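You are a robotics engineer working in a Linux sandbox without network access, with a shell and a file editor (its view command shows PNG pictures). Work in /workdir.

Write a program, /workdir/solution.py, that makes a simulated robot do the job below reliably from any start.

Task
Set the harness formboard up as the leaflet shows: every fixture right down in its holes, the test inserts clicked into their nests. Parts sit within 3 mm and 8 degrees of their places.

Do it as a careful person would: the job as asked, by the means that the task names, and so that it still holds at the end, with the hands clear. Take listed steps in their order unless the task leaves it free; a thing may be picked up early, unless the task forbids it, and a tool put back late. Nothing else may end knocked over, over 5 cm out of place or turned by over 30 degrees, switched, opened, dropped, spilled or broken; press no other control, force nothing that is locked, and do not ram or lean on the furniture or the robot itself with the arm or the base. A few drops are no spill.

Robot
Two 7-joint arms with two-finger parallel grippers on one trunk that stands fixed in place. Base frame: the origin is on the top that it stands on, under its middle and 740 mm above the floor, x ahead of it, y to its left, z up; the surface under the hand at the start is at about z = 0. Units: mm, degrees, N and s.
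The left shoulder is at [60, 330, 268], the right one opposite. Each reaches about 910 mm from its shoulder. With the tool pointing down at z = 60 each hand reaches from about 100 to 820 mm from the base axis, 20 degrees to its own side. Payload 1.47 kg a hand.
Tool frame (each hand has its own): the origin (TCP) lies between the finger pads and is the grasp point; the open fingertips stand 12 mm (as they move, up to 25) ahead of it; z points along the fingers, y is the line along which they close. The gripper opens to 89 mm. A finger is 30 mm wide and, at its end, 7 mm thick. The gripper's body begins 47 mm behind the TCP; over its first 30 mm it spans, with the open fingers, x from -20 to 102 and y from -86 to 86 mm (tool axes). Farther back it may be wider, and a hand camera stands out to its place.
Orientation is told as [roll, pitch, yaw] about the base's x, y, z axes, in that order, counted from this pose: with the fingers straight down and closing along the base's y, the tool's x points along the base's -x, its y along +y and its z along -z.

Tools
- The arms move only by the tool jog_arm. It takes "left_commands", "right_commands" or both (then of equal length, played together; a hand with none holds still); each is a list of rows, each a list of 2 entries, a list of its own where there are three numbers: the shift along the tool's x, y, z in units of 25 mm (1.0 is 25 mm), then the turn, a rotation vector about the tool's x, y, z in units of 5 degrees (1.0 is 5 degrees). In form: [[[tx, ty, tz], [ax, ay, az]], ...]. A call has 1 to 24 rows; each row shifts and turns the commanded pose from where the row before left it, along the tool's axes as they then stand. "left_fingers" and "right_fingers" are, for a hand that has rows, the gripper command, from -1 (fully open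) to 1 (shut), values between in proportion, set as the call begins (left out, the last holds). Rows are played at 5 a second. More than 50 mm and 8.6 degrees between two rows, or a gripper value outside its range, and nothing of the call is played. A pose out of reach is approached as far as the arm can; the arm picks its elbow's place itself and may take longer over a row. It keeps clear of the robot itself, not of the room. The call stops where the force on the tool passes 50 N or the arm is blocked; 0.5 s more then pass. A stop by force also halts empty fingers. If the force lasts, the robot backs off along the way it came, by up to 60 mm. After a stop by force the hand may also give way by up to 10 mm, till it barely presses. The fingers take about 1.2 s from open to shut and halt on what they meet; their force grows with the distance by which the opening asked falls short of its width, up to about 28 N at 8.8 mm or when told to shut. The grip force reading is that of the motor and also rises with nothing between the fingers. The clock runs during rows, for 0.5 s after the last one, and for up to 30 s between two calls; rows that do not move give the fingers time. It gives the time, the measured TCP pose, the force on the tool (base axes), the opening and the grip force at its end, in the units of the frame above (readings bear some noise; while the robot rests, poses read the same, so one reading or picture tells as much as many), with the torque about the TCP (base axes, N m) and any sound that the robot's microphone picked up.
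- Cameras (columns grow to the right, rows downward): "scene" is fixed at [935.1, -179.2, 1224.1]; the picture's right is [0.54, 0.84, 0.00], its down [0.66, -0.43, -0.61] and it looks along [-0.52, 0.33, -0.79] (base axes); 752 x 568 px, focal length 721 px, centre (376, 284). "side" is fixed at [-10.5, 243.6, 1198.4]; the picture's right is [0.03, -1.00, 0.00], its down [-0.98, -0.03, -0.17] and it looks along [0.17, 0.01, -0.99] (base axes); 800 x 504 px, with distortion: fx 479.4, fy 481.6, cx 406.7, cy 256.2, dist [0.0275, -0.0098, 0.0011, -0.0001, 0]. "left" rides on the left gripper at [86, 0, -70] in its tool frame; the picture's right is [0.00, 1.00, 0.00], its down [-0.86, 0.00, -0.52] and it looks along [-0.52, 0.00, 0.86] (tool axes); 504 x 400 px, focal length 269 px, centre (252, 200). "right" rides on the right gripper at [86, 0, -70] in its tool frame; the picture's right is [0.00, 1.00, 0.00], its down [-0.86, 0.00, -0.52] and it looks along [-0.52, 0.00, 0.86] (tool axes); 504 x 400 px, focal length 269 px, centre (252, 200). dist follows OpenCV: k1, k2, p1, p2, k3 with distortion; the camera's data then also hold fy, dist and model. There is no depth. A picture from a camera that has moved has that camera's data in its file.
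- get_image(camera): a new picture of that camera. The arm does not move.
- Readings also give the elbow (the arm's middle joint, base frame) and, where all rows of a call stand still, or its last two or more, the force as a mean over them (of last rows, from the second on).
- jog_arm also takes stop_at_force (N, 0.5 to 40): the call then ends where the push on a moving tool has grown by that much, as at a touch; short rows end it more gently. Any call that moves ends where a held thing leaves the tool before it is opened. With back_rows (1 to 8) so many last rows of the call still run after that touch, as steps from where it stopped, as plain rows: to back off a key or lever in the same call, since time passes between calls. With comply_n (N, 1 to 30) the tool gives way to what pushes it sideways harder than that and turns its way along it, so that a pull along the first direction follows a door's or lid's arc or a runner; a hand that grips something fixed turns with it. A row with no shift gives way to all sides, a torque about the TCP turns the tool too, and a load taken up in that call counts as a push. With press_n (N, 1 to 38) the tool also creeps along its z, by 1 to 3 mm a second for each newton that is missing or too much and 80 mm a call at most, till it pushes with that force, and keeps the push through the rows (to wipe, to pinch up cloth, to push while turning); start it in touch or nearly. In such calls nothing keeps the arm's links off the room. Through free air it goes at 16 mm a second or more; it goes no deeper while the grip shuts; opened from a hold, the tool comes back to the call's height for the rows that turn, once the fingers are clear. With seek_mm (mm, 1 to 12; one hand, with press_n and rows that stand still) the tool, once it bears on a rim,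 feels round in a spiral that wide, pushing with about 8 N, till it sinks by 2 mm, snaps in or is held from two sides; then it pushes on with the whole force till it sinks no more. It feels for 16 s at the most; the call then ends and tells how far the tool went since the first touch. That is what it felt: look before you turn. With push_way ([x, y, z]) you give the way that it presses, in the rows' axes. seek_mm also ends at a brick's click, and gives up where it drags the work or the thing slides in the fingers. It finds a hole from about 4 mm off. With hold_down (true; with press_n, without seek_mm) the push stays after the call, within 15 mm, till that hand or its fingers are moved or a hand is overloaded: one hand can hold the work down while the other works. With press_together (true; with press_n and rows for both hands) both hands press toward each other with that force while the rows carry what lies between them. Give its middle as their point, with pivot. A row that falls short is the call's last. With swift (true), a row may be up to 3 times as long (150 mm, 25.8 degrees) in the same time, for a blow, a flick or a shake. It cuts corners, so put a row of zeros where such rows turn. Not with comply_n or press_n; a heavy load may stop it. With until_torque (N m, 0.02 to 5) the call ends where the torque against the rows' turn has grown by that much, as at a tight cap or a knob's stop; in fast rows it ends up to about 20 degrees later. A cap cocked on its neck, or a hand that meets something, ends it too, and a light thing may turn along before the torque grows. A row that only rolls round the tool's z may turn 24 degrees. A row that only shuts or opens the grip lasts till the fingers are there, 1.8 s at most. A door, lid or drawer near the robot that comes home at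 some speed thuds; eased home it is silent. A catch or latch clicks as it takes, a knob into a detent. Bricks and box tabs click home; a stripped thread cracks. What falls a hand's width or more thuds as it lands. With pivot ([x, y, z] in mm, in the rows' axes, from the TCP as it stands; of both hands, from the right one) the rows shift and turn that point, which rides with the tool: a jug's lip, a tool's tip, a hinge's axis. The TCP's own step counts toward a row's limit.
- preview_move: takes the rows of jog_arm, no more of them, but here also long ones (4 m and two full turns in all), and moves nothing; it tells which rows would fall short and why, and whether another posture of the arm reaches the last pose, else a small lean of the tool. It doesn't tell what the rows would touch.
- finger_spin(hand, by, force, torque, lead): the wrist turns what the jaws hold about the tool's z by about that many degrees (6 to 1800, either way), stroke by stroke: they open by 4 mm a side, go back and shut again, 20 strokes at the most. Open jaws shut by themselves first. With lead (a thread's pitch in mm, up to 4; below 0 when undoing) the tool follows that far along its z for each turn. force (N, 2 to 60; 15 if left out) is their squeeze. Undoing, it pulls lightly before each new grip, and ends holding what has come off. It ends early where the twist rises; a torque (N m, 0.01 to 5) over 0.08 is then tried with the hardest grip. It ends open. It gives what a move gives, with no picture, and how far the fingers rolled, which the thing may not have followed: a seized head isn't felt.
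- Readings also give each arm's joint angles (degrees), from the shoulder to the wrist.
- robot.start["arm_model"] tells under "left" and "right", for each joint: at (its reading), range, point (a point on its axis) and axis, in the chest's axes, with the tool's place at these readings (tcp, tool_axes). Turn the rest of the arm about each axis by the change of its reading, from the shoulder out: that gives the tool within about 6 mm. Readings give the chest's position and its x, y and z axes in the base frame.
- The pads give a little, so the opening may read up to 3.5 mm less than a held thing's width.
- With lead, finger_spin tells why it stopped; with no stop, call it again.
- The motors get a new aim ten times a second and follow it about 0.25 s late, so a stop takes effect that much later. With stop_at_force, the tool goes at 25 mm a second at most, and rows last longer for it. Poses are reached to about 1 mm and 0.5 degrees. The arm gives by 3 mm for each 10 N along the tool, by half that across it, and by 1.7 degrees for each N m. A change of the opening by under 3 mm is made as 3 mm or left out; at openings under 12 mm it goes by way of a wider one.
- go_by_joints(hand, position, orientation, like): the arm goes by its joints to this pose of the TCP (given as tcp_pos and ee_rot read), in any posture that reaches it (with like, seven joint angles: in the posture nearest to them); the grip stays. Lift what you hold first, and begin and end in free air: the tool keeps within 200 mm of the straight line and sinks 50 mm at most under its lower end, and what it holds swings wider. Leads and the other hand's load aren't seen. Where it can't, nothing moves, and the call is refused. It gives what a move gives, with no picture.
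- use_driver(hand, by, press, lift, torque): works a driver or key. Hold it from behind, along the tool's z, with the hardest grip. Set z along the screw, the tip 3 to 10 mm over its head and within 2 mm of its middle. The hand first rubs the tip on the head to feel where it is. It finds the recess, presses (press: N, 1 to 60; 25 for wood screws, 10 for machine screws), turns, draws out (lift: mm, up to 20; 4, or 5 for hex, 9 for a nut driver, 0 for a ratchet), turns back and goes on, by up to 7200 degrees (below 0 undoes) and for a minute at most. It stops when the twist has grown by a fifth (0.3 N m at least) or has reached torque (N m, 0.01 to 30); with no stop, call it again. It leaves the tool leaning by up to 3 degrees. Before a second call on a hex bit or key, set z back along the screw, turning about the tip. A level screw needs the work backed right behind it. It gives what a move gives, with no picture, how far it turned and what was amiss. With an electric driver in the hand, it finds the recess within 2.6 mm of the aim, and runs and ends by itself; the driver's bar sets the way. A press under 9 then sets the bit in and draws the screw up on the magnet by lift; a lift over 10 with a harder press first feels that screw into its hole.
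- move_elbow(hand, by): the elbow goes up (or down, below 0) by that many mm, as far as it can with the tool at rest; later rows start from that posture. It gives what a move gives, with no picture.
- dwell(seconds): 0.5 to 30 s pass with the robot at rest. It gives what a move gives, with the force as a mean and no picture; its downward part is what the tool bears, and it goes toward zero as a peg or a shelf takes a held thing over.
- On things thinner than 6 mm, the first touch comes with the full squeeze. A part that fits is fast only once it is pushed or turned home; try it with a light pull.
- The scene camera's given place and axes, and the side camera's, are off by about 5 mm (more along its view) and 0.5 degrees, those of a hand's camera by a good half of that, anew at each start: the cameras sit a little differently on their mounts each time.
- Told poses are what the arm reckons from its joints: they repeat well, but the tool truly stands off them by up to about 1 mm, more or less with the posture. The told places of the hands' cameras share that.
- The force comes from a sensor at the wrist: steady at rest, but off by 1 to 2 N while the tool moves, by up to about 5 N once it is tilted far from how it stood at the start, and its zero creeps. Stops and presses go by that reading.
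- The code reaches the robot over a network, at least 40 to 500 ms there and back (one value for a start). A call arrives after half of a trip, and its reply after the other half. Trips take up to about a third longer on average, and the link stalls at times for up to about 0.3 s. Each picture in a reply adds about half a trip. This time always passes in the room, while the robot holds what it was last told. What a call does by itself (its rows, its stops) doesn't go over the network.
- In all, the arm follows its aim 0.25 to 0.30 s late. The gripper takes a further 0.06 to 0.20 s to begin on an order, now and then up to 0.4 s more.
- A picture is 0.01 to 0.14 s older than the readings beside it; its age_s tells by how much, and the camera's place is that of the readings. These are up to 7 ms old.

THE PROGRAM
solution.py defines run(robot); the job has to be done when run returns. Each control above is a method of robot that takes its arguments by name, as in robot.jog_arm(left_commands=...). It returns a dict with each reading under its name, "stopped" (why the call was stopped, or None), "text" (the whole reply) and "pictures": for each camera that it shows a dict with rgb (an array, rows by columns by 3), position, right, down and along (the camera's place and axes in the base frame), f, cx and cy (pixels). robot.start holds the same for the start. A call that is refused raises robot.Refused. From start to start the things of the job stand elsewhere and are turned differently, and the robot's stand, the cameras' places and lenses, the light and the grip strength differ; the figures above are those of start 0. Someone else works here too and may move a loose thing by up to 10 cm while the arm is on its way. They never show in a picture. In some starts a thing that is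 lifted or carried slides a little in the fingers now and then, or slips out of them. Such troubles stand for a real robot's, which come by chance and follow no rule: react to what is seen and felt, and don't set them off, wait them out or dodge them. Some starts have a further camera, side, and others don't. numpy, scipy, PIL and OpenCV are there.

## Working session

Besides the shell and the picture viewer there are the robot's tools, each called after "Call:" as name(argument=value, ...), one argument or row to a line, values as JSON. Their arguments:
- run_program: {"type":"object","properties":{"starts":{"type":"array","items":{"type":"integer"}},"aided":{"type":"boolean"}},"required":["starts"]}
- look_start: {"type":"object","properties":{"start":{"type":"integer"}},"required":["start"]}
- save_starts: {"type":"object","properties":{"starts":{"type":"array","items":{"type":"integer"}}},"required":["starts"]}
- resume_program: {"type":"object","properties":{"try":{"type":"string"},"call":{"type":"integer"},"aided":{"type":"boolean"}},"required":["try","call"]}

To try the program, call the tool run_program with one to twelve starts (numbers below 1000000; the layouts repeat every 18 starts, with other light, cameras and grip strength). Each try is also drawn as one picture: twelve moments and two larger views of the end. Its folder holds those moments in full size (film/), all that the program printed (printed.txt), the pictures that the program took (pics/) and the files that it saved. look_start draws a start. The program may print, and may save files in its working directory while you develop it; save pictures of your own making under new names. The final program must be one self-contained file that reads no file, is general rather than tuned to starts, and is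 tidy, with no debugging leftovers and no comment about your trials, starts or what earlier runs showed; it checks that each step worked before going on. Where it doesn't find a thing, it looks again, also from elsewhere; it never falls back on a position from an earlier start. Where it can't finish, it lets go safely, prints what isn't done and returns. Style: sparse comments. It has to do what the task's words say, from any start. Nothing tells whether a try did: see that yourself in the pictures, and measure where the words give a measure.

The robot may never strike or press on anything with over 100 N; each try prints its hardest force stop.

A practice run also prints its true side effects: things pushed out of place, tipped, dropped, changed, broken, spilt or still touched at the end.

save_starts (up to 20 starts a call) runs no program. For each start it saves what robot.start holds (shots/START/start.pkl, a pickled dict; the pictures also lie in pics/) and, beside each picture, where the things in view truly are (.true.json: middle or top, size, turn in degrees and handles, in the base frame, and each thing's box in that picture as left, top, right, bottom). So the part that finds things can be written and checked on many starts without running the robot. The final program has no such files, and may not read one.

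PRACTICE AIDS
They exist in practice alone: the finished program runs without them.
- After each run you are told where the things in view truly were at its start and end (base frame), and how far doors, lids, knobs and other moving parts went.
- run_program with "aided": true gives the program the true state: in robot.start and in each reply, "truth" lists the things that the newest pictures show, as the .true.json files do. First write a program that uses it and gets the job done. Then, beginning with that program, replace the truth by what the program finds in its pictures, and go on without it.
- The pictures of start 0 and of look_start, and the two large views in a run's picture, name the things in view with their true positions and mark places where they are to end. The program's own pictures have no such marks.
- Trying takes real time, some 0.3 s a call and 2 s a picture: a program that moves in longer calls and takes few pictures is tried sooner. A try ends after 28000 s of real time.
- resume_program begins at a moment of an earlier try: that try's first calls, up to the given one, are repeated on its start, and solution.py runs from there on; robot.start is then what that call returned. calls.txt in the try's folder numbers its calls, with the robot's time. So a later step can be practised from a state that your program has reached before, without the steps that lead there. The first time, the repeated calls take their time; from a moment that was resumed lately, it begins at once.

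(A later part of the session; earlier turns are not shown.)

```bash
cd /workdir && cat dev/src/f_parts.py dev/src/h_cell.py dev/src/z_run.py
```

```text
# ---------------------------------------------------------------- finding the parts

OPEN_END = 0.19
RESTING = {NEST: [Z], INSERT: [X, Y, Z], POST: [Z], SLEEVE: [Z, X], WIDE_FORK: [Z, X], NARROW_FORK: [Z, X]}


def spins(shape):
    """The turns about its own z after which a shape looks different."""
    return np.arange(0, {NEST: 360, POST: 1, SLEEVE: 1}.get(shape, 180), 15)


def orientations(shape):
    """Orientations to try: first those that lie square on a level top, then all others."""
    square = [rot(Z, yaw) @ align(up, Z) for up in RESTING[shape]
              for yaw in (range(0, 360, 8) if up is not Z else np.arange(0, spins(shape)[-1] + 8, 8))]
    axes = sphere_points(200 if len(spins(shape)) > 1 else 500)
    axes = axes[axes[:, 2] > 0] if shape in (INSERT, SLEEVE) else axes
    return np.array(square + [align(Z, axis) @ rot(Z, spin) for axis in axes for spin in spins(shape)]), len(square)


ORIENTATIONS = {shape: orientations(shape) for shape in RESTING}


def guesses(shape, views, centre, span, things, count=10):
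    """Unlike poses near the centre in which the shape fits the pictures' edges best."""
    turns, square = ORIENTATIONS[shape]
    steps = np.arange(-span, span + 1, 2.0)
    offsets = grid(steps, steps, steps)
    scores = search(shape, views, all_poses([centre], turns), offsets, 2, things)
    lowest = centre[2] + (turns[:, 2] @ shape.vertices.T).min(1)
    scores[lowest[:, None] + offsets[:, 2] < -3] = -1
    best, scores = scores.argmax(1), scores.max(1)
    scores[:square] += 0.04
    found = []
    for k in np.argsort(-scores)[:150]:
        T = pose(centre + offsets[best[k]], turns[k])
        if len(found) < count and all(np.linalg.norm(T[:3, 3] - U[:3, 3]) > 5 or gap(T, U)[1] > 25 for U in found):
            found.append(T)
    return found


def paint_share(kind, T, views, things):
    """How much of the part's painted faces has its colour in the pictures."""
    shape, hit, total = SHAPES[kind], 0.0, 20.0
    for view in views:
        rows, columns = np.nonzero(cv2.erode(view.cover(shape.painted, T), np.ones((2, 2), np.uint8)))
        ok = view.shows(view.lift(np.c_[columns, rows], T[:3, 3] + unit(view.eye - T[:3, 3]) * 10), things)
        hit, total = hit + view.paint(kind)[rows[ok], columns[ok]].sum(), total + ok.sum()
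    return hit / total


def footing(shape, T, things):
    """How far the part hovers over what could bear it; below zero it would cut into that."""
    def least(pieces, things):
        points = apply(T, np.vstack(pieces))
        return min(points[:, 2].min(), *(other.distance(apply(inv(U), points)).min() for other, U in things))

    solid = [(other, U) for other, U in things if (shape, other) not in ((INSERT, NEST), (SLEEVE, POST))]
    return min(0, least(shape.painted, solid)) + max(0, least(shape.pieces, things))


def fit_part(kind, views, centre, span, things):
    """The likeliest pose of a part near the centre, and how well it fits (about 0.4 to 1 for a true one)."""
    shape, fits = SHAPES[kind], []
    for T in guesses(shape, views, centre, span, things):
        T, support = refine(shape, T, views, things)
        odd = np.clip((abs(footing(shape, T, things)) - 2.5) / 12, 0, 0.5)
        seen = np.mean([view.shows(apply(T, shape.points), things).mean() for view in views])
        fits.append((T, support * min(1, 0.4 + 1.5 * paint_share(kind, T, views, things), 3 * seen) - odd))
    return max(fits, key=lambda fit: fit[1])


class Chart:
    """A map of the bench from above that gathers where the pictures show each kind's colour.

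    On the pale board, pale parts show by their shadows instead."""
    CELL = 4.0

    def __init__(self, centre, span, things):
        axes = [np.arange(c - s, c + s + 1, self.CELL) for c, s in zip(centre, span)]
        self.size, self.things = tuple(map(len, axes)), things
        self.points = grid(*axes, [0])
        for shape, T in things:
            if shape in (BOARD, RACK):
                self.points[(np.abs(apply(inv(T), self.points))[:, :2] < shape.high[:2]).all(1), 2] = shape.high[2]
        self.points[:, 2] += 15
        self.seen, self.bias = np.zeros(len(self.points)), np.ones(len(self.points))
        self.votes = {kind: np.zeros((2, len(self.points))) for kind in SHAPES}

    def add(self, view):
        index = np.flatnonzero(view.shows(self.points, self.things))
        ray = self.points[index] - view.eye
        behind = self.points[index] + ray * 13 / np.abs(ray[:, 2:])
        free = view.shows(behind, [thing for thing in self.things if thing[0] not in (BOARD, RACK)])
        index, ray, behind = index[free], ray[free], behind[free]
        weight = np.minimum(1, 330 / np.linalg.norm(ray, axis=1)) ** 3
        paper = ~in_sight(view.eye, behind + ray * 5 / np.abs(ray[:, 2:]), [t for t in self.things if t[0] is BOARD])
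        columns, rows = np.rint(view.project(self.points[index])).astype(int).T
        self.seen[index] += weight
        shade = sample(view.shade(), view.project(self.points[index] - 11 * Z)[None])[0] if len(index) else 0
        for kind, votes in self.votes.items():
            votes[:, index] += [weight * np.where(paper & (kind in PALE), shade, view.paint(kind)[rows, columns]), weight]

    def peaks(self, kind):
        """Places, likeliest first, where the kind's colour stands out in a patch of its size."""
        hit, total = self.votes[kind].reshape(2, *self.size)
        size = {NEST: 11, INSERT: 8, SLEEVE: 7}.get(SHAPES[kind], 5) / self.CELL
        share = hit / (total + 0.08)
        score = ndimage.gaussian_filter(share, size) - ndimage.gaussian_filter(share, 2.2 * size)
        index = np.flatnonzero((score == ndimage.maximum_filter(score, 9)) & (score > 0.04))
        return self.points[index[np.argsort(-score.ravel()[index] * self.bias[index])]]

    def next_target(self, interest, blur):
        """The middle of the least seen stretch; interest in it fades."""
        need = ndimage.gaussian_filter((interest * np.exp(-self.seen)).reshape(self.size), blur / self.CELL, mode="constant")
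        target = self.points[(need.ravel() * (interest > 0)).argmax()]
        interest *= 1 - 0.6 * np.exp(-np.sum((self.points - target) ** 2, 1) / (2 * blur) ** 2)
        return target


def squared(shape, T, views, things):
    """The pose set square on a level top, where the pictures bear that out."""
    up = T[2, :3]
    axis = np.sign(up) * (np.abs(up) == np.abs(up).max())
    if shape is SLEEVE and abs(up[2]) < 0.5:
        axis = unit(up * [1, 1, 0])
    level = pose(T[:3, 3], align(T[:3, :3] @ axis, Z) @ T[:3, :3])
    tops = np.array([0, RACK_TOP, BOARD_TOP, RACK_TOP - 12 if shape in PINS and axis[2] > 0 else 0])
    rise = min(tops - apply(level, shape.vertices)[:, 2].min(), key=abs)
    if angle_between(up, axis) > 4.5 or abs(rise) > 3.5:
        return T
    level = shifted(level, Z * rise)
    level, support = refine(shape, level, views, things, flat_prior(level, 5, 10, 0.3), (3, 2, 1.5, 1.5))
    return level if support > refine(shape, T, views, things, reaches=[1.5])[1] - 0.12 else T


def openness(T, face, views, things):
    """How much an insert's face (own-frame normal) looks like the open end with its pins; None if it is not in sight."""
    a, b = np.diag(INSERT.high)[face == 0]
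    across = grid(*[np.linspace(-0.68, 0.68, 16)] * 2)
    points, ramp = apply(T, face * INSERT.high + across @ [a, b]), np.c_[np.ones(len(across)), across]
    values = []
    for view in views:
        facing = unit(view.eye - points.mean(0)) @ T[:3, :3] @ face
        if facing > 0.4 and view.scale(T[:3, 3]) > 0.75 and view.shows(points, things).mean() > 0.9:
            patch = sample(view.rgb, view.project(points)[None])[0].astype(float)
            grey, gold = patch.mean(1), (patch[:, 0] - patch[:, 2]) / (patch[:, 0] + 20)
            grain = (grey - ramp @ np.linalg.lstsq(ramp, grey, rcond=None)[0]).std() / (grey.mean() + 20)
            values.append(grain + np.ptp(np.percentile(gold, (20, 90))))
    return np.mean(values) if values else None


class Part:
    def __init__(self, kind, T, fit):
        self.kind, self.shape, self.T, self.fit, self.slot = kind, SHAPES[kind], T, fit, None

    @property
    def place(self):
        return self.T[:3, 3]

    def overlaps(self, other):
        inner = apply(inv(other.T) @ self.T, self.shape.points)
        return np.linalg.norm(self.place - other.place) < 12 or (other.shape.distance(inner) < -1).mean() > 0.1


# ---------------------------------------------------------------- the work cell

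SURE, DOUBTFUL = 0.5, 0.28


class Cell:
    """The robot with what it knows of the bench."""

    def __init__(self, robot):
        self.robot, self.readings, self.heard = robot, dict(robot.start), []
        self.arms = [Arm(self, hand) for hand in HANDS]
        self.board, self.leaflet, self.racks, self.parts = None, None, [], []
        self.headroom, self.views, self.doubts = 310.0, [], []

    def call(self, name, **arguments):
        try:
            reply = getattr(self.robot, name)(**arguments)
        except self.robot.Refused as refusal:
            raise Trouble(f"{name} was refused: {refusal}") from None
        self.readings.update(reply)
        self.heard += ["snap"] * ("snap" in str(reply.get("heard")))
        return reply

    def frame(self):
        """The tall things that hide parts of the bench."""
        leaflet = [] if self.leaflet is None else [(LEAFLET, self.leaflet)]
        return [(MAST, pose()), *((COLUMN, arm.column[1]) for arm in self.arms), *leaflet]

    def furniture(self):
        if self.board is None:
            return []
        return [(BOARD, self.board), *((RACK, T) for T in self.racks), (LEAFLET, self.leaflet)]

    def things(self, *but):
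        held = [arm.load[0] for arm in self.arms if arm.load]
        return self.furniture() + [(p.shape, p.T) for p in self.parts if p not in but and p not in held]

    def vacant(self, points):
        """Where a loose part can be at all."""
        under = (np.abs(apply(inv(self.leaflet), points))[:, :2] < LEAFLET.high[:2]).all(1)
        return ~under & (points[:, 2] < 80) & (clearance(np.c_[points, np.zeros(len(points))][:, None], self.frame()) > 7)

    def scene(self):
        picture = self.robot.get_image(camera="scene")["pictures"]["scene"]
        return View(picture, camera_pose(picture), self.frame(), np.vstack([arm.spheres() for arm in self.arms]), 5)

    def look_at(self, target, distance, slant, earlier=(), ignore=None, arms=None, facing=None):
        """A picture of the target by whichever hand sees it best."""
        options = []
        for arm in arms or self.arms:
            postures = arm.viewpoints(target, distance, slant, earlier, ignore, facing)[:3]
            options += [(cost + 1.2 * arm.parked, q, arm) for cost, q in postures]
        for _, q, arm in sorted(options, key=lambda option: option[0]):
            try:
                if not arm.other.load:
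                    arm.other.park()
                arm.travel(q)
                self.views.append(arm.look())
                return self.views[-1]
            except Trouble as trouble:
                note("another viewpoint:", trouble)
        return None

    def find_furniture(self):
        for arm in self.arms:
            arm.jog(shifted(arm.T, Z * max(0, 380 - arm.T[2, 3])), 30)
        for arm in sorted(self.arms, key=lambda arm: -arm.kin.side * arm.T[1, 3]):
            arm.park()
        views = [self.scene()]
        for attempt in range(3):
            for arm in self.arms:
                target = np.array([380 - 40 * attempt, arm.kin.side * (200 - 80 * attempt), 0])
                views += filter(None, [self.look_at(target, 560, 10, views[1:], arms=[arm])])
            for view in views:
                view.slack = 5
            board, fit = find_flat(BOARD, views, np.array([300, 0, 0]), (120, 440), range(-8, 9, 2))
            leaflet, shown = find_flat(LEAFLET, views, board[:3, 3] + [300, 0, 0], (120, 240), range(-20, 21, 2))
            board, fit = refine(BOARD, board, views, [(LEAFLET, leaflet)], flat_prior(board, 10, 2))
            note("furniture", board[:3, 3], fit, leaflet[:3, 3], shown)
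            if fit > 0.5 and shown > 0.45:
                self.board, self.leaflet, self.headroom = board, leaflet, 105.0
                self.racks = [board @ pose([0, y, 0]) for y in (-365, 365)]
                return
        raise Trouble("the board and its leaflet were not found")

    def calibrate(self, arm):
        """Finds how the hand's camera truly sits, from pictures of the board's print."""
        views, tools = [], []
        nearest = np.clip(arm.kin.shoulder[1] - self.board[1, 3], -330, 330) * 0.1
        for shot in range(11):
            target = apply(self.board, [0, nearest + (-120, 120, 0, 60, -60)[shot % 5], BOARD_TOP])
            view = self.look_at(target, (270, 220)[shot % 2], (25, 38, 15)[shot % 3], views, arms=[arm])
            if view:
                views.append(view)
                tools.append(arm.T)
            if view and len(views) >= 6:
                mount, board, agreeing = calibrate_camera(tools, views, arm.mount, self.board)
                note("  mount", (inv(arm.mount) @ mount)[:3, 3].round(2), board[:3, 3].round(2), rotvec(board[:3, :3]).round(2), len(agreeing))
                if len(agreeing) >= 5:
                    arm.mount, arm.board, arm.gain = mount, board, white_balance(agreeing, board)
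                    return
        raise Trouble(f"the {arm.hand} camera could not be calibrated")

    def showing(self, point, distance, ignore=None):
        """The pictures, nearest first, that show a point from within that distance."""
        spots, things = point + grid((-8, 8), (-8, 8), [5]), self.things(ignore)
        views = sorted(self.views, key=lambda view: np.linalg.norm(view.eye - point))
        return [view for view in views
                if np.linalg.norm(view.eye - point) < distance and view.shows(spots, things).mean() > 0.7]

    def inspect(self, kind, centre, span=16):
        """Fits a part near the centre to close pictures from different sides."""
        views, things = self.showing(centre, 300)[:3], self.things()
        for _ in range(3):
            if any(angle_between(a.eye - centre, b.eye - centre) > 50 for a, b in itertools.combinations(views, 2)):
                break
            views += filter(None, [self.look_at(centre, 220, 42, views)])
        if not views:
            return None
        T, fit = fit_part(kind, views, centre, span, things)
        if DOUBTFUL - 0.1 < fit < SURE:
            views += filter(None, [self.look_at(T[:3, 3], 190, 40, views)])
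        if np.abs(T[:3, 3] - centre).max() > span - 4 or fit < SURE:
            T, fit = max((T, fit), fit_part(kind, views, T[:3, 3], 12, things), key=lambda found: found[1])
        note("inspect", kind, centre, "->", T[:3, 3], round(fit, 2), len(views))
        if fit < DOUBTFUL or not self.vacant(T[None, :3, 3])[0]:
            return None
        T = squared(SHAPES[kind], T, views, things)
        fit *= 0.7 ** sum(name == kind and np.linalg.norm(place - T[:3, 3]) < 8 for name, place in self.doubts)
        return Part(kind, self.find_mouth(T, views) if kind == "insert" else T, fit)

    def find_mouth(self, T, views):
        """The insert's pose with its z through the open end."""
        faces, things = [Z, -Z, Y, -Y], self.things()
        for wanted in faces + [None]:
            values = [openness(T, face, views, things) for face in faces]
            if wanted is None or max(value or 0 for value in values) > OPEN_END + 0.04:
                break
            if openness(T, wanted, views, things) is None and T[2, :3] @ wanted > -0.5:
                normal = T[:3, :3] @ wanted
                views += filter(None, [self.look_at(T[:3, 3], 210, 48 * (1 - abs(normal[2])), facing=normal)])
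        note("mouth", [value and round(float(value), 2) for value in values])
        mouth = faces[np.argmax([OPEN_END if value is None else value for value in values])]
        T = T @ pose(R=np.c_[X, np.cross(mouth, X), mouth])
        return squared(INSERT, refine(INSERT, T, views, things)[0], views, things)

    def loose(self, kind):
        return [part for part in self.parts if part.kind == kind and part.slot is None]

    def missing(self, kind, least=0.0):
        """How many parts of a kind are neither seated nor found with at least that fit."""
        known = [part for part in self.parts if part.kind == kind and (part.slot is not None or part.fit > least)]
        return sum(name == kind for name, _, _ in PLAN) - len(known)

    def gather(self, kind, chart, tried, least):
        """Takes a closer look at the likeliest places of a kind's missing parts, and keeps the best fits."""
        def fresh(point):
            known = tried + [part.place for part in self.parts]
            return all(np.linalg.norm((point - p)[:2]) > 14 for p in known) and self.vacant(point[None])[0]

        rough = []
        for point in itertools.islice(filter(fresh, chart.peaks(kind)), 8 + 2 * self.missing(kind)):
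            views = self.showing(point, 600)[:3]
            if views:
                rough.append(Part(kind, *fit_part(kind, views, point + 5 * Z, 16, self.things())))
        for guess in sorted(rough, key=lambda part: -part.fit):
            if guess.fit < least or self.missing(kind, SURE) <= 0:
                break
            if fresh(guess.place) and not any(map(guess.overlaps, self.parts)):
                tried.append(guess.place)
                part = self.inspect(kind, guess.place)
                if part and not any(map(part.overlaps, self.parts)):
                    self.parts.append(part)
        while self.missing(kind) < 0:
            self.parts.remove(min(self.loose(kind), key=lambda part: part.fit))

    def survey(self, kinds, near=None):
        """Looks over the bench, beginning near a place if one is given, until all parts of those kinds are found."""
        self.views, tried = [], {kind: [] for kind in kinds}
        chart = Chart([335, self.board[1, 3]], (375, 655), self.furniture())
        interest = self.vacant(chart.points) * np.where(np.abs(chart.points[:, 2] - BOARD_TOP - 15) < 1, 0.4, 1)
        interest *= np.exp(-(((chart.points - self.board[:3, 3]) / [330, 640, 999]) ** 4).sum(1))
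        if near is not None:
            closeness = np.exp(-np.sum((chart.points - near)[:, :2] ** 2, 1) / 130 ** 2)
            interest, chart.bias = (interest > 0) * (0.03 * interest + closeness), 1 + 2 * closeness
        for attempt, shots in enumerate((9, 4, 5, 5, 5) if near is None else (2, 3, 7, 5, 5)):
            for _ in range(shots):
                target = chart.next_target(interest, 90 if shots > 6 else 40)
                view = self.look_at(target, 340, 12 + 6 * attempt, self.showing(target, 450)[:3])
                if view:
                    chart.add(view)
            for kind in sorted(kinds, key=lambda kind: PAINTS[kind][1][0], reverse=True):
                if self.missing(kind, SURE):
                    self.gather(kind, chart, tried[kind], 0.3 - 0.05 * attempt)
            if not any(self.missing(kind, SURE - 0.04 * attempt) for kind in kinds):
                return


def run(robot):
    job = Job(robot)
    for step in (job.do, job.withdraw):
        try:
            step()
        except Trouble as trouble:
            print("Trouble:", trouble)
    print("Not done:", ", ".join(job.undone())) if job.undone() else print("All parts are seated.")
```

```bash
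cd /workdir && cat dev/src/g_arm.py dev/src/i_grips.py
```

```text
# ---------------------------------------------------------------- moving the arms

FAR = 60.0
SELF_MARGIN, ROOMY = 9.0, 30.0


class Trouble(Exception):
    """A step did not go as planned."""


def clearance(spheres, things, floor=-np.inf):
    """The least distance, up to FAR, from each row of spheres to the floor and the things."""
    flat = spheres.reshape(-1, 4)
    best = np.minimum(flat[:, 2] - floor - flat[:, 3], FAR)
    for shape, T in things:
        world = apply(T, shape.vertices)
        outside = np.maximum(world.min(0) - flat[:, :3], flat[:, :3] - world.max(0)).max(1) - flat[:, 3]
        limit = np.repeat(best.reshape(len(spheres), -1).min(1), spheres.shape[1])
        near = np.flatnonzero(outside < limit)
        if len(near):
            best[near] = np.minimum(best[near], shape.distance(apply(inv(T), flat[near, :3])) - flat[near, 3])
    return best.reshape(len(spheres), -1).min(1)


def chain_through(nodes, joined):
    """A short chain of joined postures from the first of the nodes to the second, or None."""
    length = np.linalg.norm((nodes[:, None] - nodes) * [1, 1, 1, 1, 0.5, 0.5, 0.3], axis=2)
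    for k in np.argsort(length[0] + length[1])[:40]:
        if joined(nodes[0], nodes[k]) and joined(nodes[k], nodes[1]):
            return nodes[[0, k, 1]]
    group, links, pairs = np.arange(len(nodes)), np.zeros_like(length), np.transpose(np.triu_indices(len(nodes), 1))
    apart = ((i, j) for i, j in pairs[np.argsort(length[tuple(pairs.T)])] if group[i] != group[j])
    for i, j in itertools.islice(apart, 900):
        if group[0] != group[1] and joined(nodes[i], nodes[j]):
            group[group == group[j]], links[i, j] = group[i], 1
    if group[0] != group[1]:
        return None
    before, ahead, chain = dijkstra(links, False, 1, return_predecessors=True)[1], [0], [0]
    while ahead[-1] != 1:
        ahead.append(before[ahead[-1]])
    while chain[-1] != 1:
        rest = ahead[ahead.index(chain[-1]) + 1:]
        chain.append(next((k for k in rest[:0:-1] if joined(nodes[chain[-1]], nodes[k])), rest[0]))
    return nodes[chain]


def upward(tool):
    """Up, in the plane of the fingers."""
    return unit(Z - tool[2, 1] * tool[:3, 1])


class Arm:
    """One arm with its gripper and camera. `load` is the held part and its pose in the tool's frame."""

    def __init__(self, cell, hand):
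        self.cell, self.hand, self.load, self.width = cell, hand, None, 0.0
        start = cell.robot.start
        self.kin = Kinematics(start["arm_model"][hand], pose(start["chest position"], np.array(start["chest axes"]).T))
        self.column = (GUARDED_COLUMN, pose(self.kin.shoulder * [1, 1, 0]))
        self.mount = inv(self.T) @ camera_pose(start["pictures"][hand])
        self.aim, self.top, self.board, self.gain = self.T, None, None, 1.0
        self.setbacks, self.trail = [], []

    def read(self, name):
        return np.array(self.cell.readings[f"{self.hand}_{name}"], float)

    @property
    def T(self):
        return pose(self.read("tcp_pos"), Rotation.from_euler("xyz", self.read("ee_rot"), degrees=True).as_matrix() @ DOWN)

    @property
    def q(self):
        return self.read("joint angles")

    @property
    def opening(self):
        return float(self.read("width"))

    @property
    def holding(self):
        return self.load is not None and -4.5 < self.opening - self.width < 3

    @property
    def other(self):
        return next(arm for arm in self.cell.arms if arm is not self)

    @property
    def parking(self):
        return np.array([140 * self.kin.side * self.kin.sense, -5, 0, 105, 0, 70, 0])

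    @property
    def parked(self):
        return np.abs(self.q - self.parking)[:6].max() < 12

    def hand_spheres(self, opening=None):
        spheres = [PALM, finger_spheres(self.opening if opening is None else opening)]
        if self.load:
            part, T = self.load
            spheres.append(np.c_[apply(T, part.shape.points[::12]), np.ones(len(part.shape.points[::12]))])
        return np.vstack(spheres)

    def margins(self, q, hand, things, floor=0.0, other=None):
        """Clearance to the room and to the robot itself for rows of joint angles."""
        T, links = self.kin.spheres(q)
        front = np.concatenate([links[:, WRIST], carry(T, hand)], 1)
        whole = np.concatenate([links[:, 2:WRIST.start], front], 1)
        T2, links2 = self.other.kin.spheres(self.other.parking if other is None else other)
        coarse = whole[:, whole[0, :, 3] > 10]
        own = [clearance(whole, [(MAST, pose()), self.other.column]), clearance(front, [self.column]),
               sphere_gap(front[:, front[0, :, 3] > 10], links[:, UPPER_ARM]),
               sphere_gap(coarse, np.concatenate([links2, carry(T2, np.vstack([PALM, (0, 0, 0, 45)]))], 1))]
        return np.minimum(clearance(whole, things, 0), clearance(front, [], floor)), np.min(own, 0)

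    def effort(self, q):
        """How awkward the postures are: near joint limits, swivelled or stretched."""
        slack = np.minimum(q - self.kin.low, self.kin.high - q)
        return (np.clip(1 - slack / 22, 0, 1) ** 2).sum(1) + (q[:, 2] / 50) ** 2 + np.clip(1 - q[:, 3] / 45, 0, 1)

    def route(self, goal, things):
        """A chain of postures from here to the goal whose straight joins are all clear."""
        hand, ends = self.hand_spheres(), np.array([self.q, goal])
        tools = self.kin.forward(ends)[0]
        floor = min(self.cell.headroom, (carry(tools, hand) @ [0, 0, 1, -1]).min() - 8)
        room, own = self.margins(ends, hand, things, other=self.other.q)
        room = min(20, room.min() - 2)

        def clear(q):
            a, b = self.margins(q, hand, things, floor - room, self.other.q)
            return (a > room) & (b > min(margin, own.min() - 2))

        def joined(a, b):
            return clear(np.linspace(a, b, int(np.abs(a - b).max() / 3) + 3)[1:-1]).all()

        for margin, count in ((ROOMY, 60), (SELF_MARGIN + 7, 300)):
            if joined(*ends):
                return ends
            nodes = self.waypoints(ends, count)
            chain = chain_through(np.vstack([ends, nodes[clear(nodes)]]), joined)
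            if chain is not None:
                return chain
        raise Trouble("no clear way for the arm")

    def waypoints(self, ends, count):
        """Postures by which a way between two others may lead: the latest ones, raised and swung ones, and some by chance."""
        tools = self.kin.forward(ends)[0]
        lifted = [q[ok] for q, ok in (self.kin.solve(shifted(tools, Z * height), ends) for height in (40, 100, 200))]
        folded = np.tile(ends, (3, 1))
        folded[:, 1:6] = np.repeat([(-5, 0, 105, 0, 70), (-35, 0, 115, 0, 80), (-70, 0, 150, 0, 95)], 2, 0)
        swung = np.repeat(np.vstack([ends, *lifted, folded])[:, None], 7, 1)
        swung[..., 0] = np.linspace(*ends[:, 0], 7)
        chance = np.random.default_rng(len(self.trail))
        q = ends[0] + np.clip(chance.uniform(-0.2, 1.2, (count, 7)), 0, 1) * (ends[1] - ends[0])
        q[:, 1:6] += chance.random((count, 1)) ** 2 * (chance.uniform([-65, 0, 90, 0, 50], [0, 0, 145, 0, 90], (count, 5)) - q[:, 1:6])
        q = np.clip(q + chance.normal(0, [10, 5, 0, 5, 0, 8, 25], q.shape), self.kin.low + 9, self.kin.high - 9)
        return np.vstack([*self.trail[-12:], *lifted, *swung, q])

    def legs(self, a, b):
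        """The move from a to b, cut so that the tool goes nearly straight in each piece."""
        path = self.kin.forward(np.linspace(a, b, 9))[0][:, :3, 3]
        bulge = np.linalg.norm(path - np.linspace(path[0], path[-1], 9), axis=1).max()
        if bulge < 90 and path[:, 2].min() > min(path[0, 2], path[-1, 2]) - 25 and np.abs(a - b).max() < 150:
            return [b]
        return self.legs(a, (a + b) / 2) + self.legs((a + b) / 2, b)

    def travel(self, goal, T=None):
        """Goes by the joints to a posture; T is its tool pose where that matters exactly."""
        if np.abs(goal - self.q).max() < 0.5:
            return
        chain, self.top = self.route(goal, self.cell.things()), None
        stops = [q for a, b in zip(chain, chain[1:]) for q in self.legs(a, b)]
        self.trail += list(chain[:-1])
        for q in stops:
            self.swing(q, T if q is stops[-1] else None)

    def swing(self, q, T=None, halvings=2):
        """One move by the joints; where the robot refuses it, it is asked for in halves."""
        target = self.kin.forward(q)[0][0] if T is None else T
        angles = Rotation.from_matrix(target[:3, :3] @ DOWN).as_euler("xyz", degrees=True)
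        try:
            reply = self.cell.call("go_by_joints", hand=self.hand, position=target[:3, 3].tolist(),
                                   orientation=angles.tolist(), like=q.tolist())
        except Trouble:
            if not halvings:
                raise
            self.swing((self.q + q) / 2, None, halvings - 1)
            return self.swing(q, T, halvings - 1)
        arrived = not reply.get("stopped") and gap(self.T, target)[0] < 8
        self.aim = target if arrived else self.T
        if not arrived:
            raise Trouble(f"the {self.hand} arm was stopped on its way: {reply.get('stopped')}")

    def park(self):
        if not self.parked:
            self.travel(np.r_[self.parking[:6], self.q[6]])

    def approach(self, stance):
        """Goes to the top of a stance and makes sure that the robot can come down from there."""
        try:
            self.other.park()
            self.travel(stance.posture, stance.top)
            way = [blend(self.aim, stance.tool, s) for s in np.linspace(0, 1, 13)]
            if f"{self.hand} hand would fall short" in self.rows([inv(a) @ b for a, b in zip(way, way[1:])], "preview_move"):
                raise Trouble(f"the {self.hand} arm can't come down there")
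        except Trouble:
            self.setbacks.append((stance.tool, 6))
            raise
        self.top = stance.top

    def rows(self, rows, call="jog_arm", **options):
        rows = [[(row[:3, 3] / 25).tolist(), (rotvec(row[:3, :3]) / 5).tolist()] for row in rows]
        return self.cell.call(call, **{f"{self.hand}_commands": rows}, **options)

    def jog(self, T, step=20.0, **options):
        """Goes straight to a pose; tells whether it got there."""
        length, angle = gap(self.aim, T)
        n = int(np.clip(np.ceil(max(length / step, angle / 5)), 1, 24))
        way = [blend(self.aim, T, i / n) for i in range(n + 1)]
        reply = self.rows([inv(a) @ b for a, b in zip(way, way[1:])], **options)
        arrived = not reply.get("stopped") and gap(self.T, T)[0] < 3.5
        self.aim = T if arrived else self.T
        return arrived

    def settle(self, T):
        """Goes to a pose and works off the sideways error of the joints."""
        arrived = self.jog(T, 8, stop_at_force=6)
        for _ in range(3):
            error = (T[:3, 3] - self.T[:3, 3]) * [1, 1, 0]
            if not arrived or np.linalg.norm(error) < 0.45:
                break
            arrived = self.jog(shifted(self.aim, 0.8 * error))
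        return arrived

    def press(self, force, rows=5, **options):
        """Pushes straight down."""
        reply = self.rows([pose()] * rows, press_n=force, push_way=(-self.T[2, :3]).tolist(), **options)
        self.aim = self.T
        return reply

    def open(self, opening):
        self.rows([pose()], **{f"{self.hand}_fingers": float(np.clip(1 - 2 * opening / FULL_OPENING, -1, 1))})

    def rise(self):
        """Goes up, gently at first, until the hand and its load are over everything on the bench."""
        missing = self.cell.headroom - (carry(self.T[None], self.hand_spheres())[0] @ [0, 0, 1, -1]).min()
        if missing > 10:
            top = pose((self.aim if self.top is None else self.top)[:3, 3], self.aim[:3, :3])
            top[2, 3] = self.aim[2, 3] + missing
            if self.jog(shifted(self.aim, (Z if self.load else upward(top)) * min(missing, 25)), 5, stop_at_force=20):
                self.jog(top, 15)

    def look(self):
        self.cell.call("dwell", seconds=0.5)
        picture = self.cell.robot.get_image(camera=self.hand)["pictures"][self.hand]
        spheres = np.vstack([self.kin.spheres(self.q)[1][0, :WRIST.start], self.other.spheres()])
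        return View(picture, self.T @ self.mount, self.fingers() + self.other.fingers() + self.cell.frame(), spheres, gain=self.gain)

    def fingers(self):
        return [(FINGER, self.T @ pose(R=rot(Z, turn)) @ pose([0, self.opening / 2, tip_reach(self.opening)])) for turn in (0, 180)]

    def spheres(self):
        T, links = self.kin.spheres(self.q)
        return np.vstack([links[0], carry(T, PALM)[0], carry(T, finger_spheres(self.opening))[0]])

    def viewpoints(self, target, distance, slant, earlier=(), ignore=None, facing=None):
        """Postures, best first, that show the target from about that distance and slant, and from a new side."""
        busy = self.other.load is not None
        choice = grid(range(0, 360, 15), (-25, -10, 5, 18, 31) + (44,) * busy, (1, 1.25, 1.55) + (1.9,) * busy)
        tools = np.array([pose(R=rot(Z, yaw) @ rot(Y, pitch) @ DOWN) for yaw, pitch, _ in choice])
        cameras = tools @ self.mount
        tools[:, :3, 3] = target - cameras[:, :3, 2] * choice[:, 2:] * distance - cameras[:, :3, 3]
        q, ok = self.kin.postures(tools)
        if not ok.any():
            return []
        q, choice, cameras = q[ok], choice[ok], tools[ok] @ self.mount
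        room, own = self.margins(q, self.hand_spheres(), self.cell.things(), self.cell.headroom - 40, self.other.q if busy else None)
        cost = (((np.degrees(np.arccos(-cameras[:, 2, 2])) - slant) / 18) ** 2 + 3 * (choice[:, 2] - 1) + self.effort(q)
                + np.abs(q - self.q).max(1) / 400 + np.clip(1 - room / 50, 0, 1) + np.clip(1 - own / 50, 0, 1))
        for view in earlier:
            cost += (3 + 5 * busy) * np.exp(-(np.linalg.norm(cameras[:, :3, 2] - unit(target - view.eye), axis=1) / 0.75) ** 2)
        if facing is not None:
            cost += 12 * np.clip(0.7 + cameras[:, :3, 2] @ facing, 0, 1)
        spots = target + grid((-14, 14), (-14, 14), (-4, 12))
        things, spheres = self.cell.frame() + self.cell.things(ignore), NO_SPHERES
        if busy:
            part, G = self.other.load
            spots, things, spheres = apply(self.other.T @ G, part.shape.points[::6]), things + self.other.fingers(), self.other.spheres()
        usable = [k for k in np.argsort(cost) if room[k] > 20 and own[k] > ROOMY][:25 + 50 * busy]
        for k in usable:
            cost[k] += (4 + 4 * busy) * (1 - in_sight(cameras[k, :3, 3], spots, things, spheres).mean())
        return [(cost[k], q[k]) for k in sorted(usable, key=cost.__getitem__)]


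def camera_pose(picture):
    axes = np.c_[picture["right"], picture["down"], picture["along"]]
    return pose(picture["position"], Rotation.from_matrix(axes).as_matrix())


# ---------------------------------------------------------------- ways to hold a part

def patch(x, y, z):
    """Points a millimetre apart over (low, high) ranges; a single number is a half size."""
    return grid(*[np.arange(-s, s + 0.1) if np.isscalar(s) else np.arange(s[0], s[1] + 0.1) for s in (x, y, z)])


def fork_faces(span):
    ends = np.vstack([patch(2, (y - 2, y + 2), 0) for y in (-span, span)])
    return [(X, 16, patch(0, span + 4.5, (-18, -7)), 0), (Y, 2 * span + 12, patch(6.5, 0, (-18, -7)), 0), (Z, 63, ends, 1.5)]


# Where the pads may bear: closing direction, width, the points of the two faces, and a cost.
FACES = {NEST: [(s * Y, 40, patch(23, 0, (-3, 15)), 0) for s in (1, -1)] + [(s * X, 48, patch(0, 19, (-3, 15)), 0) for s in (1, -1)],
         INSERT: [(X, 22, patch(0, 13, 14), 0), (Y, 28, patch(10, 0, 14), 0), (Z, 30, patch(10, 13, 0), 0.5)],
         POST: [(Y, 10, patch(0, 0, (-6, 26)), 0), (Y, 19, patch(0, 0, (-16.5, -8.5)), 0), (Z, 58, patch(3, 3, 0), 2)],
         SLEEVE: [(Y, 26.8, patch(0, 0, 12.5), 0), (Z, 26, patch(9, 9, 0), 0.5)],
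         WIDE_FORK: fork_faces(13), NARROW_FORK: fork_faces(9)}


def likenesses(shape, T):
    """The poses that look the same as T."""
    step = {NEST: 360, POST: 15, SLEEVE: 15}.get(shape, 180)
    if step == 15 and abs(T[2, 2]) < 0.98:
        side, step = unit(np.cross(Z, T[:3, 2])), 180
        T = pose(T[:3, 3], np.c_[np.cross(side, T[:3, 2]), side, T[:3, 2]])
    turns = [rot(Z, spin) for spin in range(0, 360, step)]
    return T @ all_poses([(0, 0, 0)], turns + [R @ rot(Y, 180) for R in turns if shape is SLEEVE])


class Grips:
    """Tool poses in a part's frame, with the jaws' widths and costs. Those of one family differ only in place."""

    def __init__(self, poses, widths, costs, families):
        self.poses, self.widths, self.costs, self.families = map(np.array, (poses, widths, costs, families))


@functools.cache
def grips_of(shape):
    rows = []
    for family, ((y, width, points, extra), pitch) in enumerate(itertools.product(FACES[shape], range(0, 181, 15))):
        z = rot(y, pitch) @ (X if y[2] else -Z)
        x = np.cross(y, z)
        u, v, hand = points @ x, points @ z, np.vstack([finger_spheres(width), PALM[:7]])
        for side, depth in grid(np.arange(-12, 13, 2 if width != 10 and np.ptp(v) < 32 else 4), np.arange(4, 29, 1.25)):
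            side, tip = side + u.mean(), v.min() + depth
            held = (np.abs(u - side) < 14.5) & (v < tip - 0.7)
            spread = np.sqrt(u[held].var() + v[held].var()) if held.any() else 0
            H = pose(side * x + (tip - tip_reach(width)) * z, np.c_[x, y, z])
            if spread > 2.1 and clearance(carry(H[None], hand), [(shape, pose())])[0] > -0.3:
                lever = np.linalg.norm(points[held].mean(0)[:2])
                cost = 4 / spread + lever / 25 + abs(u[held].mean() - side) / 30 + 0.04 * max(0, 12 - depth)
                rows.append((H, width, cost + extra, family))
    return Grips(*zip(*rows))
```

```bash
cd /workdir && cat dev/src/j_plan.py dev/debug.py dev/lg.sh dev/v1.py
```

```text
# ---------------------------------------------------------------- choosing how to move a part

FLIP = pose(R=rot(Z, 180))
# Heights over its resting place: where a part meets its holes, and between which it may be let go; and how deep it sinks.
Entry = namedtuple("Entry", "meets lowest highest sinks")
ENTRY = {shape: Entry(12, 0.5, 6.5, 12) for shape in PINS} | {INSERT: Entry(11, 2, 5, 11), SLEEVE: Entry(36, 0.5, 22, 0)}
ON_TOP = Entry(0, 0, 12, 0)
PLAYS = (6.0, 3.0)
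# A hand at a part: the part's pose, the tool's, the jaws' play, and the pose and posture from which it comes down.
Stance = namedtuple("Stance", "arm part tool width play top posture")


def finger_room(tools, widths, play, things, floor=0.0):
    room = np.full(len(tools), FAR)
    for width in np.unique(widths):
        spheres = np.vstack([finger_spheres(width), finger_spheres(width + 2 * play), PALM[:7] + [0, 0, 0, 3]])
        for k in np.array_split(np.flatnonzero(widths == width), len(tools) // 2000 + 1):
            if len(k):
                room[k] = clearance(carry(tools[k], spheres), things, floor)
    return room


def lowest_tips(tools, widths):
    tips = tools[..., 2, 3] + tools[..., 2, 2] * tip_reach(widths)
    return tips - 15 * np.abs(tools[..., 2, 0]) - (widths / 2 + 7) * np.abs(tools[..., 2, 1])


def release_height(shape, T, tools, widths, entry):
    """How far over its resting pose T a part is let go, so that the fingertips stay off the surface."""
    surface = apply(T, shape.vertices)[:, 2].min() + entry.sinks
    return np.maximum(surface + 1.8 - lowest_tips(tools, widths), entry.lowest)


def reach_costs(arm, tools, things):
    """How awkward the tool poses are for an arm; infinite where it can't take them."""
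    cost = np.full(len(tools), np.inf)
    index = np.flatnonzero(np.linalg.norm(tools[:, :3, 3] - 200 * tools[:, :3, 2] - arm.kin.shoulder, axis=1) < 800)
    if len(index):
        q, ok = arm.kin.postures(tools[index])
        index, q = index[ok], q[ok]
    if len(index):
        room, own = arm.margins(q, PALM, things)
        awkward = arm.effort(q) + np.clip(1 - room / 25, 0, 1) + 4 * np.clip(1 - own / 50, 0, 1) ** 2
        cost[index] = np.where((room > 0) & (own > SELF_MARGIN - 5), awkward, np.inf)
    return cost


def setback_costs(arm, tools):
    """Tool poses like those that went wrong before cost more."""
    cost = np.zeros(tools.shape[:-2])
    for T, penalty in arm.setbacks:
        distance = np.linalg.norm(tools[..., :3, 3] - T[:3, 3], axis=-1)
        turned = np.sum(tools[..., :3, :3] * T[:3, :3], axis=(-1, -2)) < 1 + 2 * np.cos(np.radians(10))
        cost += penalty * np.exp(-(distance / 12) ** 2) * ~turned
    return cost


class Site:
    """Poses of a part at one place, and what it costs each hand, either way round, to hold it there by each grip.

    With an entry, the part is brought there and may be let go a little higher where the fingers need the room."""

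    def __init__(self, cell, shape, poses, things, grips=None, use=True, entry=None, plays=PLAYS):
        self.cell, self.poses, self.things, self.plays = cell, poses, things, plays
        self.grips = grips = grips or grips_of(shape)
        self.tools = poses[:, None] @ grips.poses
        widths = np.broadcast_to(grips.widths, self.tools.shape[:2])
        self.rises, self.depth = np.zeros(widths.shape), entry.meets if entry else 0
        if entry:
            self.rises = release_height(shape, poses[0], self.tools, widths, entry)
            self.tools[..., 2, 3] += self.rises
            use = use & (self.rises <= entry.highest)
        tilt, roll = np.degrees(np.arccos(np.clip(-self.tools[..., 2, 2], -1, 1))), np.abs(self.tools[..., 2, 1])
        use = use & (tilt < 68) & (roll < (0.2 if shape in (POST, SLEEVE) else 0.65)) & (lowest_tips(self.tools, widths) > 1.4)

        def near(shapes):
            return [(s, T) for s, T in shapes if s.distance(apply(inv(T), poses[:1, :3, 3]))[0] < 130]

        cost, self.room = np.full(widths.shape, np.inf), np.full(widths.shape, -np.inf)
        for k, play in enumerate(plays):
            todo = use & (cost > 0.7)
            self.room[todo] = room = finger_room(self.tools[todo], widths[todo], play, near(things))
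            cost[todo] = np.minimum(cost[todo], np.where(room > 1.4, 1.2 / np.maximum(room, 1) + 0.6 * k, np.inf))
        todo, body = np.isfinite(cost), near([(MAST, pose()), *(arm.column for arm in cell.arms)])
        if body:
            own = finger_room(self.tools[todo], widths[todo], plays[-1], body, -np.inf)
            cost[todo] += np.where(own > SELF_MARGIN, 5 * np.clip(1 - own / ROOMY, 0, 1) ** 2, np.inf)
        cost += 0.5 * (tilt / 45) ** 2 + 2 * roll + self.rises / (20 if self.depth else 3)
        self.costs = np.array([[cost + setback_costs(arm, self.tools @ T) for T in (pose(), FLIP)] for arm in cell.arms])
        groups = [(p, members) for family in np.unique(grips.families)
                  for members in [np.flatnonzero(grips.families == family)]
                  for p in np.flatnonzero(np.isfinite(cost[:, members]).any(1))]
        if groups:
            tools = np.array([self.tools[p, m[(cost[p, m] + grips.costs[m]).argmin()]] for p, m in groups])
            for a, arm in enumerate(cell.arms):
                reach = reach_costs(arm, np.vstack([tools, tools @ FLIP]), things).reshape(2, -1)
                for (p, members), both in zip(groups, reach.T):
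                    self.costs[a, :, p, members] += both

    @property
    def best(self):
        """The least cost for each hand, way round and grip."""
        return self.costs.min(2)

    @property
    def usable(self):
        return np.isfinite(self.costs).any((0, 1, 2))

    def only(self, arm):
        """Rules out all but that hand, the way round that the grips give."""
        self.costs[self.cell.arms.index(arm.other)] = self.costs[:, 1] = np.inf
        return self

    def skewed_grips(self):
        """Slightly shifted and turned variants of the grips that leave the fingers most room."""
        index = np.argsort(-self.room.max(0), kind="stable")[:200]
        skews = grid((-1, 0, 1), range(-6, 7, 2))
        poses = self.grips.poses[index, None] @ np.array([pose(X * x, rot(Z, turn)) for x, turn in skews])
        widths, costs, families = (np.repeat(a[index, None], len(skews), 1)
                                   for a in (self.grips.widths, self.grips.costs, self.grips.families))
        return Grips(poses.reshape(-1, 4, 4), widths.ravel(), (costs + np.abs(skews[:, 1]) / 10).ravel(),
                     (20 * families + skews[:, 1]).ravel())

    def stance(self, a, flip, grip):
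        """The checked stance for a choice of hand, way round and grip, or None."""
        costs, arm, width = self.costs[a, flip], self.cell.arms[a], self.grips.widths[grip]
        for p in np.argsort(costs[:, grip])[:4]:
            if np.isinf(costs[p, grip]):
                break
            tool = self.tools[p, grip] @ (FLIP if flip else pose())
            room = [finger_room(tool[None], np.array([width]), play, self.things)[0] for play in self.plays]
            for play in self.plays[0 if room[0] > min(3, room[-1]) - 0.3 else -1:]:
                way = way_down(arm, tool, width + 2 * play, max(self.depth - self.rises[p, grip], 0), self.things)
                if way:
                    return Stance(arm, shifted(self.poses[p], Z * self.rises[p, grip]), tool, width, play, *way)
            alike = (self.grips.families == self.grips.families[grip])
            costs[p, alike] += 0.15
            costs[p, alike & (np.linalg.norm(self.grips.poses - self.grips.poses[grip], axis=(1, 2)) < 3.5)] = np.inf
        return None


def way_down(arm, tool, opening, depth, things):
    """The pose over the bench from which the tool can come down in the plane of its fingers, and the posture there."""
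    q, ok = arm.kin.postures(tool[None])
    if not ok[0]:
        return None
    up, hand = upward(tool), np.vstack([PALM + [0, 0, 0, 2], finger_spheres(opening)])
    height = max(arm.cell.headroom - (carry(tool[None], hand)[0] @ [0, 0, 1, -1]).min(), depth + 40) / up[2]
    outward, ways = unit((tool[:3, 3] - arm.kin.shoulder) * [1, 1, 0]), []
    for aside in (0, -100 * tool[:3, 2] * [1, 1, 0], 60 * outward, -60 * outward):
        middle = shifted(tool, up * (depth + 25))
        top = shifted(tool, up * height + aside)
        way = np.array([blend(tool, middle, s) for s in (0, 0.3, 0.6)] + [blend(middle, top, s) for s in np.linspace(0, 1, 6)])
        path, ok = arm.kin.solve(way, np.repeat(q, len(way), 0))
        if ok.all():
            room, own = arm.margins(path, hand, things)
            if room.min() > 1.2 and room[-1] > 10 and own.min() > SELF_MARGIN:
                ways.append((own[-1], top, path[-1]))
                if own[-1] > ROOMY:
                    break
    return max(ways, key=lambda way: way[0])[1:] if ways else None


def choose(*sites, rounds=60):
    """The cheapest checked stances at the sites that share one hand and grip, with their cost."""
    for _ in range(rounds):
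        total = sum(site.best for site in sites) + sites[0].grips.costs
        choice = np.unravel_index(total.argmin(), total.shape)
        if np.isinf(total[choice]):
            break
        stances = list(itertools.takewhile(bool, (site.stance(*choice) for site in sites)))
        if len(stances) == len(sites):
            return total[choice], stances
    return np.inf, None


def estimate(*sites):
    return (sum(site.best for site in sites) + sites[0].grips.costs).min()


def free_spots(cell, part, racks):
    """Roomy places on the table, and on the racks if these are allowed, well apart and best first."""
    points = grid(np.arange(130, 641, 15), cell.board[1, 3] + np.arange(-555, 556, 15), [0])
    room, things = np.full(len(points), 110.0), cell.things(part) + cell.frame()
    for shape, T in things:
        inside = (shape.high - np.abs(apply(inv(T), points)))[:, :2].min(1)
        on_top = (inside > 35) & (shape is RACK and racks)
        points[on_top, 2] = RACK_TOP
        distance = shape.distance(apply(inv(T), points * [1, 1, 0] + 14 * Z)) + 25 * (shape in (RACK, BOARD))
        room = np.where(on_top, room, np.minimum(room, distance))
    radii = np.array([np.linalg.norm((points - arm.kin.shoulder)[:, :2], axis=1) for arm in cell.arms])
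    score = room - np.abs(radii - 470).min(0) / 6 - np.abs(points[:, 1] - cell.board[1, 3]) / 20
    score[(room < 65) | ~cell.vacant(points)] = -np.inf
    spots = []
    while len(spots) < 6 and np.isfinite(score.max()):
        spots.append(points[score.argmax()])
        score[np.linalg.norm(points - spots[-1], axis=1) < 170] = -np.inf
    return spots


# The sides that may be up when a part is put down on the way, with a cost for the risk that it topples or rolls.
STATIONS = {NEST: [(Z, 0.5), (Y, 0), (-Y, 0)], INSERT: [(Z, 0), (X, 0), (Y, 0)], POST: [(Z, 1), (X, 1)],
            SLEEVE: [(Z, 0), (X, 4)], WIDE_FORK: [(X, 0), (Z, 1)], NARROW_FORK: [(X, 0), (Z, 1)]}


def stations(cell, part, grips, fetch, onward):
    """Sets of poses in which to put a part down, cheapest first with the move that follows.

    fetch tells what it costs each hand, either way round, to get the part by each of the grips; onward is its next site."""
    shape, things, options = part.shape, cell.things(part), []
    for up, risk in STATIONS[shape] + [(part.T[2, :3], 8)]:
        if any(cost < risk + 2 for cost, _ in options):
            continue
        R = align(up, Z)
        for spot in free_spots(cell, part, not (shape in PINS and up[2] > 0.5)):
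            place = spot - Z * ((shape.vertices @ R[2]).min() - 0.3)
            yaws = [0] if up is Z and shape in (POST, SLEEVE) else range(0, 180 if up is Z and shape is not NEST else 360, 30)
            poses = np.array([likenesses(shape, pose(place, rot(Z, yaw) @ R)) for yaw in yaws])

            def leg(grips, costs, entry):
                site = Site(cell, shape, np.vstack(poses), things, grips, np.isfinite(costs).any((0, 1)), entry, PLAYS[:1])
                return (site.costs.reshape(2, 2, *poses.shape[:2], -1).min(3) + (costs + grips.costs)[:, :, None]).min((0, 1, 3))

            there = leg(grips, fetch, ON_TOP) + risk
            if np.isfinite(there).any():
                options += zip(there + np.minimum(leg(onward.grips, onward.best, None), 14 - 2 * up[2]), poses)
    return [poses for cost, poses in sorted(options, key=lambda option: option[0]) if np.isfinite(cost)]


# ---- development only
import pickle, time, traceback
_state = {"cell": None, "calls": 0, "pics": 0, "t0": time.time()}


import builtins, sys
_print = builtins.print


def print(*things, **options):
    if options:
        return _print(*things, **options)
    note("TROUBLE" if things[0] == "Trouble:" else "PRINT", *things[things[0] == "Trouble:":])
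    if sys.exc_info()[0] not in (None, Trouble):
        note(traceback.format_exc())
    if things[0] != "Trouble:":
        _print(*things)


def note(*things):
    cell = _state["cell"]
    t = cell.readings.get("t", 0) if cell else 0
    with open("log.txt", "a") as f, np.printoptions(suppress=True, linewidth=200):
        print(f"[c{_state['calls']} p{_state['pics']} t{t:.0f} w{time.time() - _state['t0']:.0f}]",
              *(np.round(t, 2) if isinstance(t, np.ndarray) else round(float(t), 2) if isinstance(t, (float, np.floating)) else t for t in things), file=f)


class _Spy:
    def __init__(self, robot):
        self._robot = robot

    def __getattr__(self, name):
        item = getattr(self._robot, name)
        if name in ("start", "Refused"):
            return item

        def wrapped(**arguments):
            _state["calls"] += name != "preview_move"
            _state["pics"] += name == "get_image"
            try:
                reply = item(**arguments)
            except self._robot.Refused as e:
                note("   REFUSED", name, str(e)[:200], {k: np.round(v, 0).tolist() if not isinstance(v, str) else v for k, v in arguments.items() if "commands" not in k})
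                raise
            extra = {k: str(v)[:230] for k, v in reply.items() if not k.startswith(("left_", "right_", "chest", "stopped in")) and "joints allow" not in k and k not in ("t", "taken", "text", "stopped", "heard", "pictures")}
            if extra and "preview" not in name or "short" in str(extra):
                note("   +", name, extra)
            if reply.get("stopped") and "as much as was asked" not in reply["stopped"] and "it sank" not in reply["stopped"] or reply.get("heard"):
                note("   *", name, "stopped:", str(reply.get("stopped"))[:150], "heard:", reply.get("heard"))
            return reply
        return wrapped


_look = Arm.look


def _logged_look(self):
    view = _look(self)
    names = {id(globals()[n]): n for n in ("FINGER", "MAST", "COLUMN", "LEAFLET")}
    cell = self.cell
    record = dict(n=_state["pics"], call=_state["calls"], hand=self.hand, T=view.T, f=view.f, centre=view.centre, slack=view.slack, gain=view.gain, spheres=view.spheres,
                  blockers=[(names[id(s)], T) for s, T in view.blockers], tool=self.T, opening=self.opening, q=self.q, board=cell.board, armboard=self.board,
                  leaflet=cell.leaflet, racks=cell.racks, load=self.load and (self.load[0].kind, self.load[1]),
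                  parts=[(p.kind, p.T, p.slot, p.fit) for p in cell.parts])
    with open("views.pkl", "ab") as f:
        pickle.dump(record, f)
    return view


Arm.look = _logged_look
_init = Cell.__init__


def _logged_init(self, robot):
    _state["cell"] = None
    _init(self, _Spy(robot))
    _state["cell"] = self


Cell.__init__ = _logged_init
# usage: lg.sh run from_call to_call
awk -v a=$2 -v b=$3 '{c=$1; gsub(/[^0-9]/,"",c); if (c+0>=a && c+0<=b) print}' /workdir/runs/$1/log.txt | grep -v "   board \|   + " | sed -E 's/ t[0-9]+ w[0-9]+\]/]/; s/  +/ /g' | cut -c1-${4:-200}
exec(open('/workdir/dev/dl.py').read())
run=sys.argv[1]; ps=[int(a) for a in sys.argv[2].split(',')]
size=int(sys.argv[3]) if len(sys.argv)>3 else 200
R=records(run,min(ps),max(ps)); ims=[]
for r in R:
    if r['n'] in ps:
        v=r['view']
        if r['load']:
            it=[(SHAPES[r['load'][0]],r['tool']@r['load'][1])]; c=it[0][1][:3,3]
        else:
            it=[]; c=np.array([float(a) for a in sys.argv[4].split(',')]) if len(sys.argv)>4 else apply(r['tool'],[0,0,30])
        u=v.project(c); o=np.round(u-size/2).astype(int); S=400/size
        im=cv2.warpAffine(v.rgb[...,::-1].copy(),np.array([[S,0,(-o[0]+.5)*S-.5],[0,S,(-o[1]+.5)*S-.5]],float),(400,400),flags=cv2.INTER_CUBIC)
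        for sh,T in it:
            for u in v.edges(sh,T)[1][::2]:
                x,y=np.round((u-o+.5)*S-.5).astype(int); cv2.circle(im,(int(x),int(y)),1,(255,0,255),-1)
        cv2.putText(im,f"p{r['n']} c{r['call']}",(5,18),0,.6,(0,0,255),2); ims.append(im)
sheet(ims,4)
```

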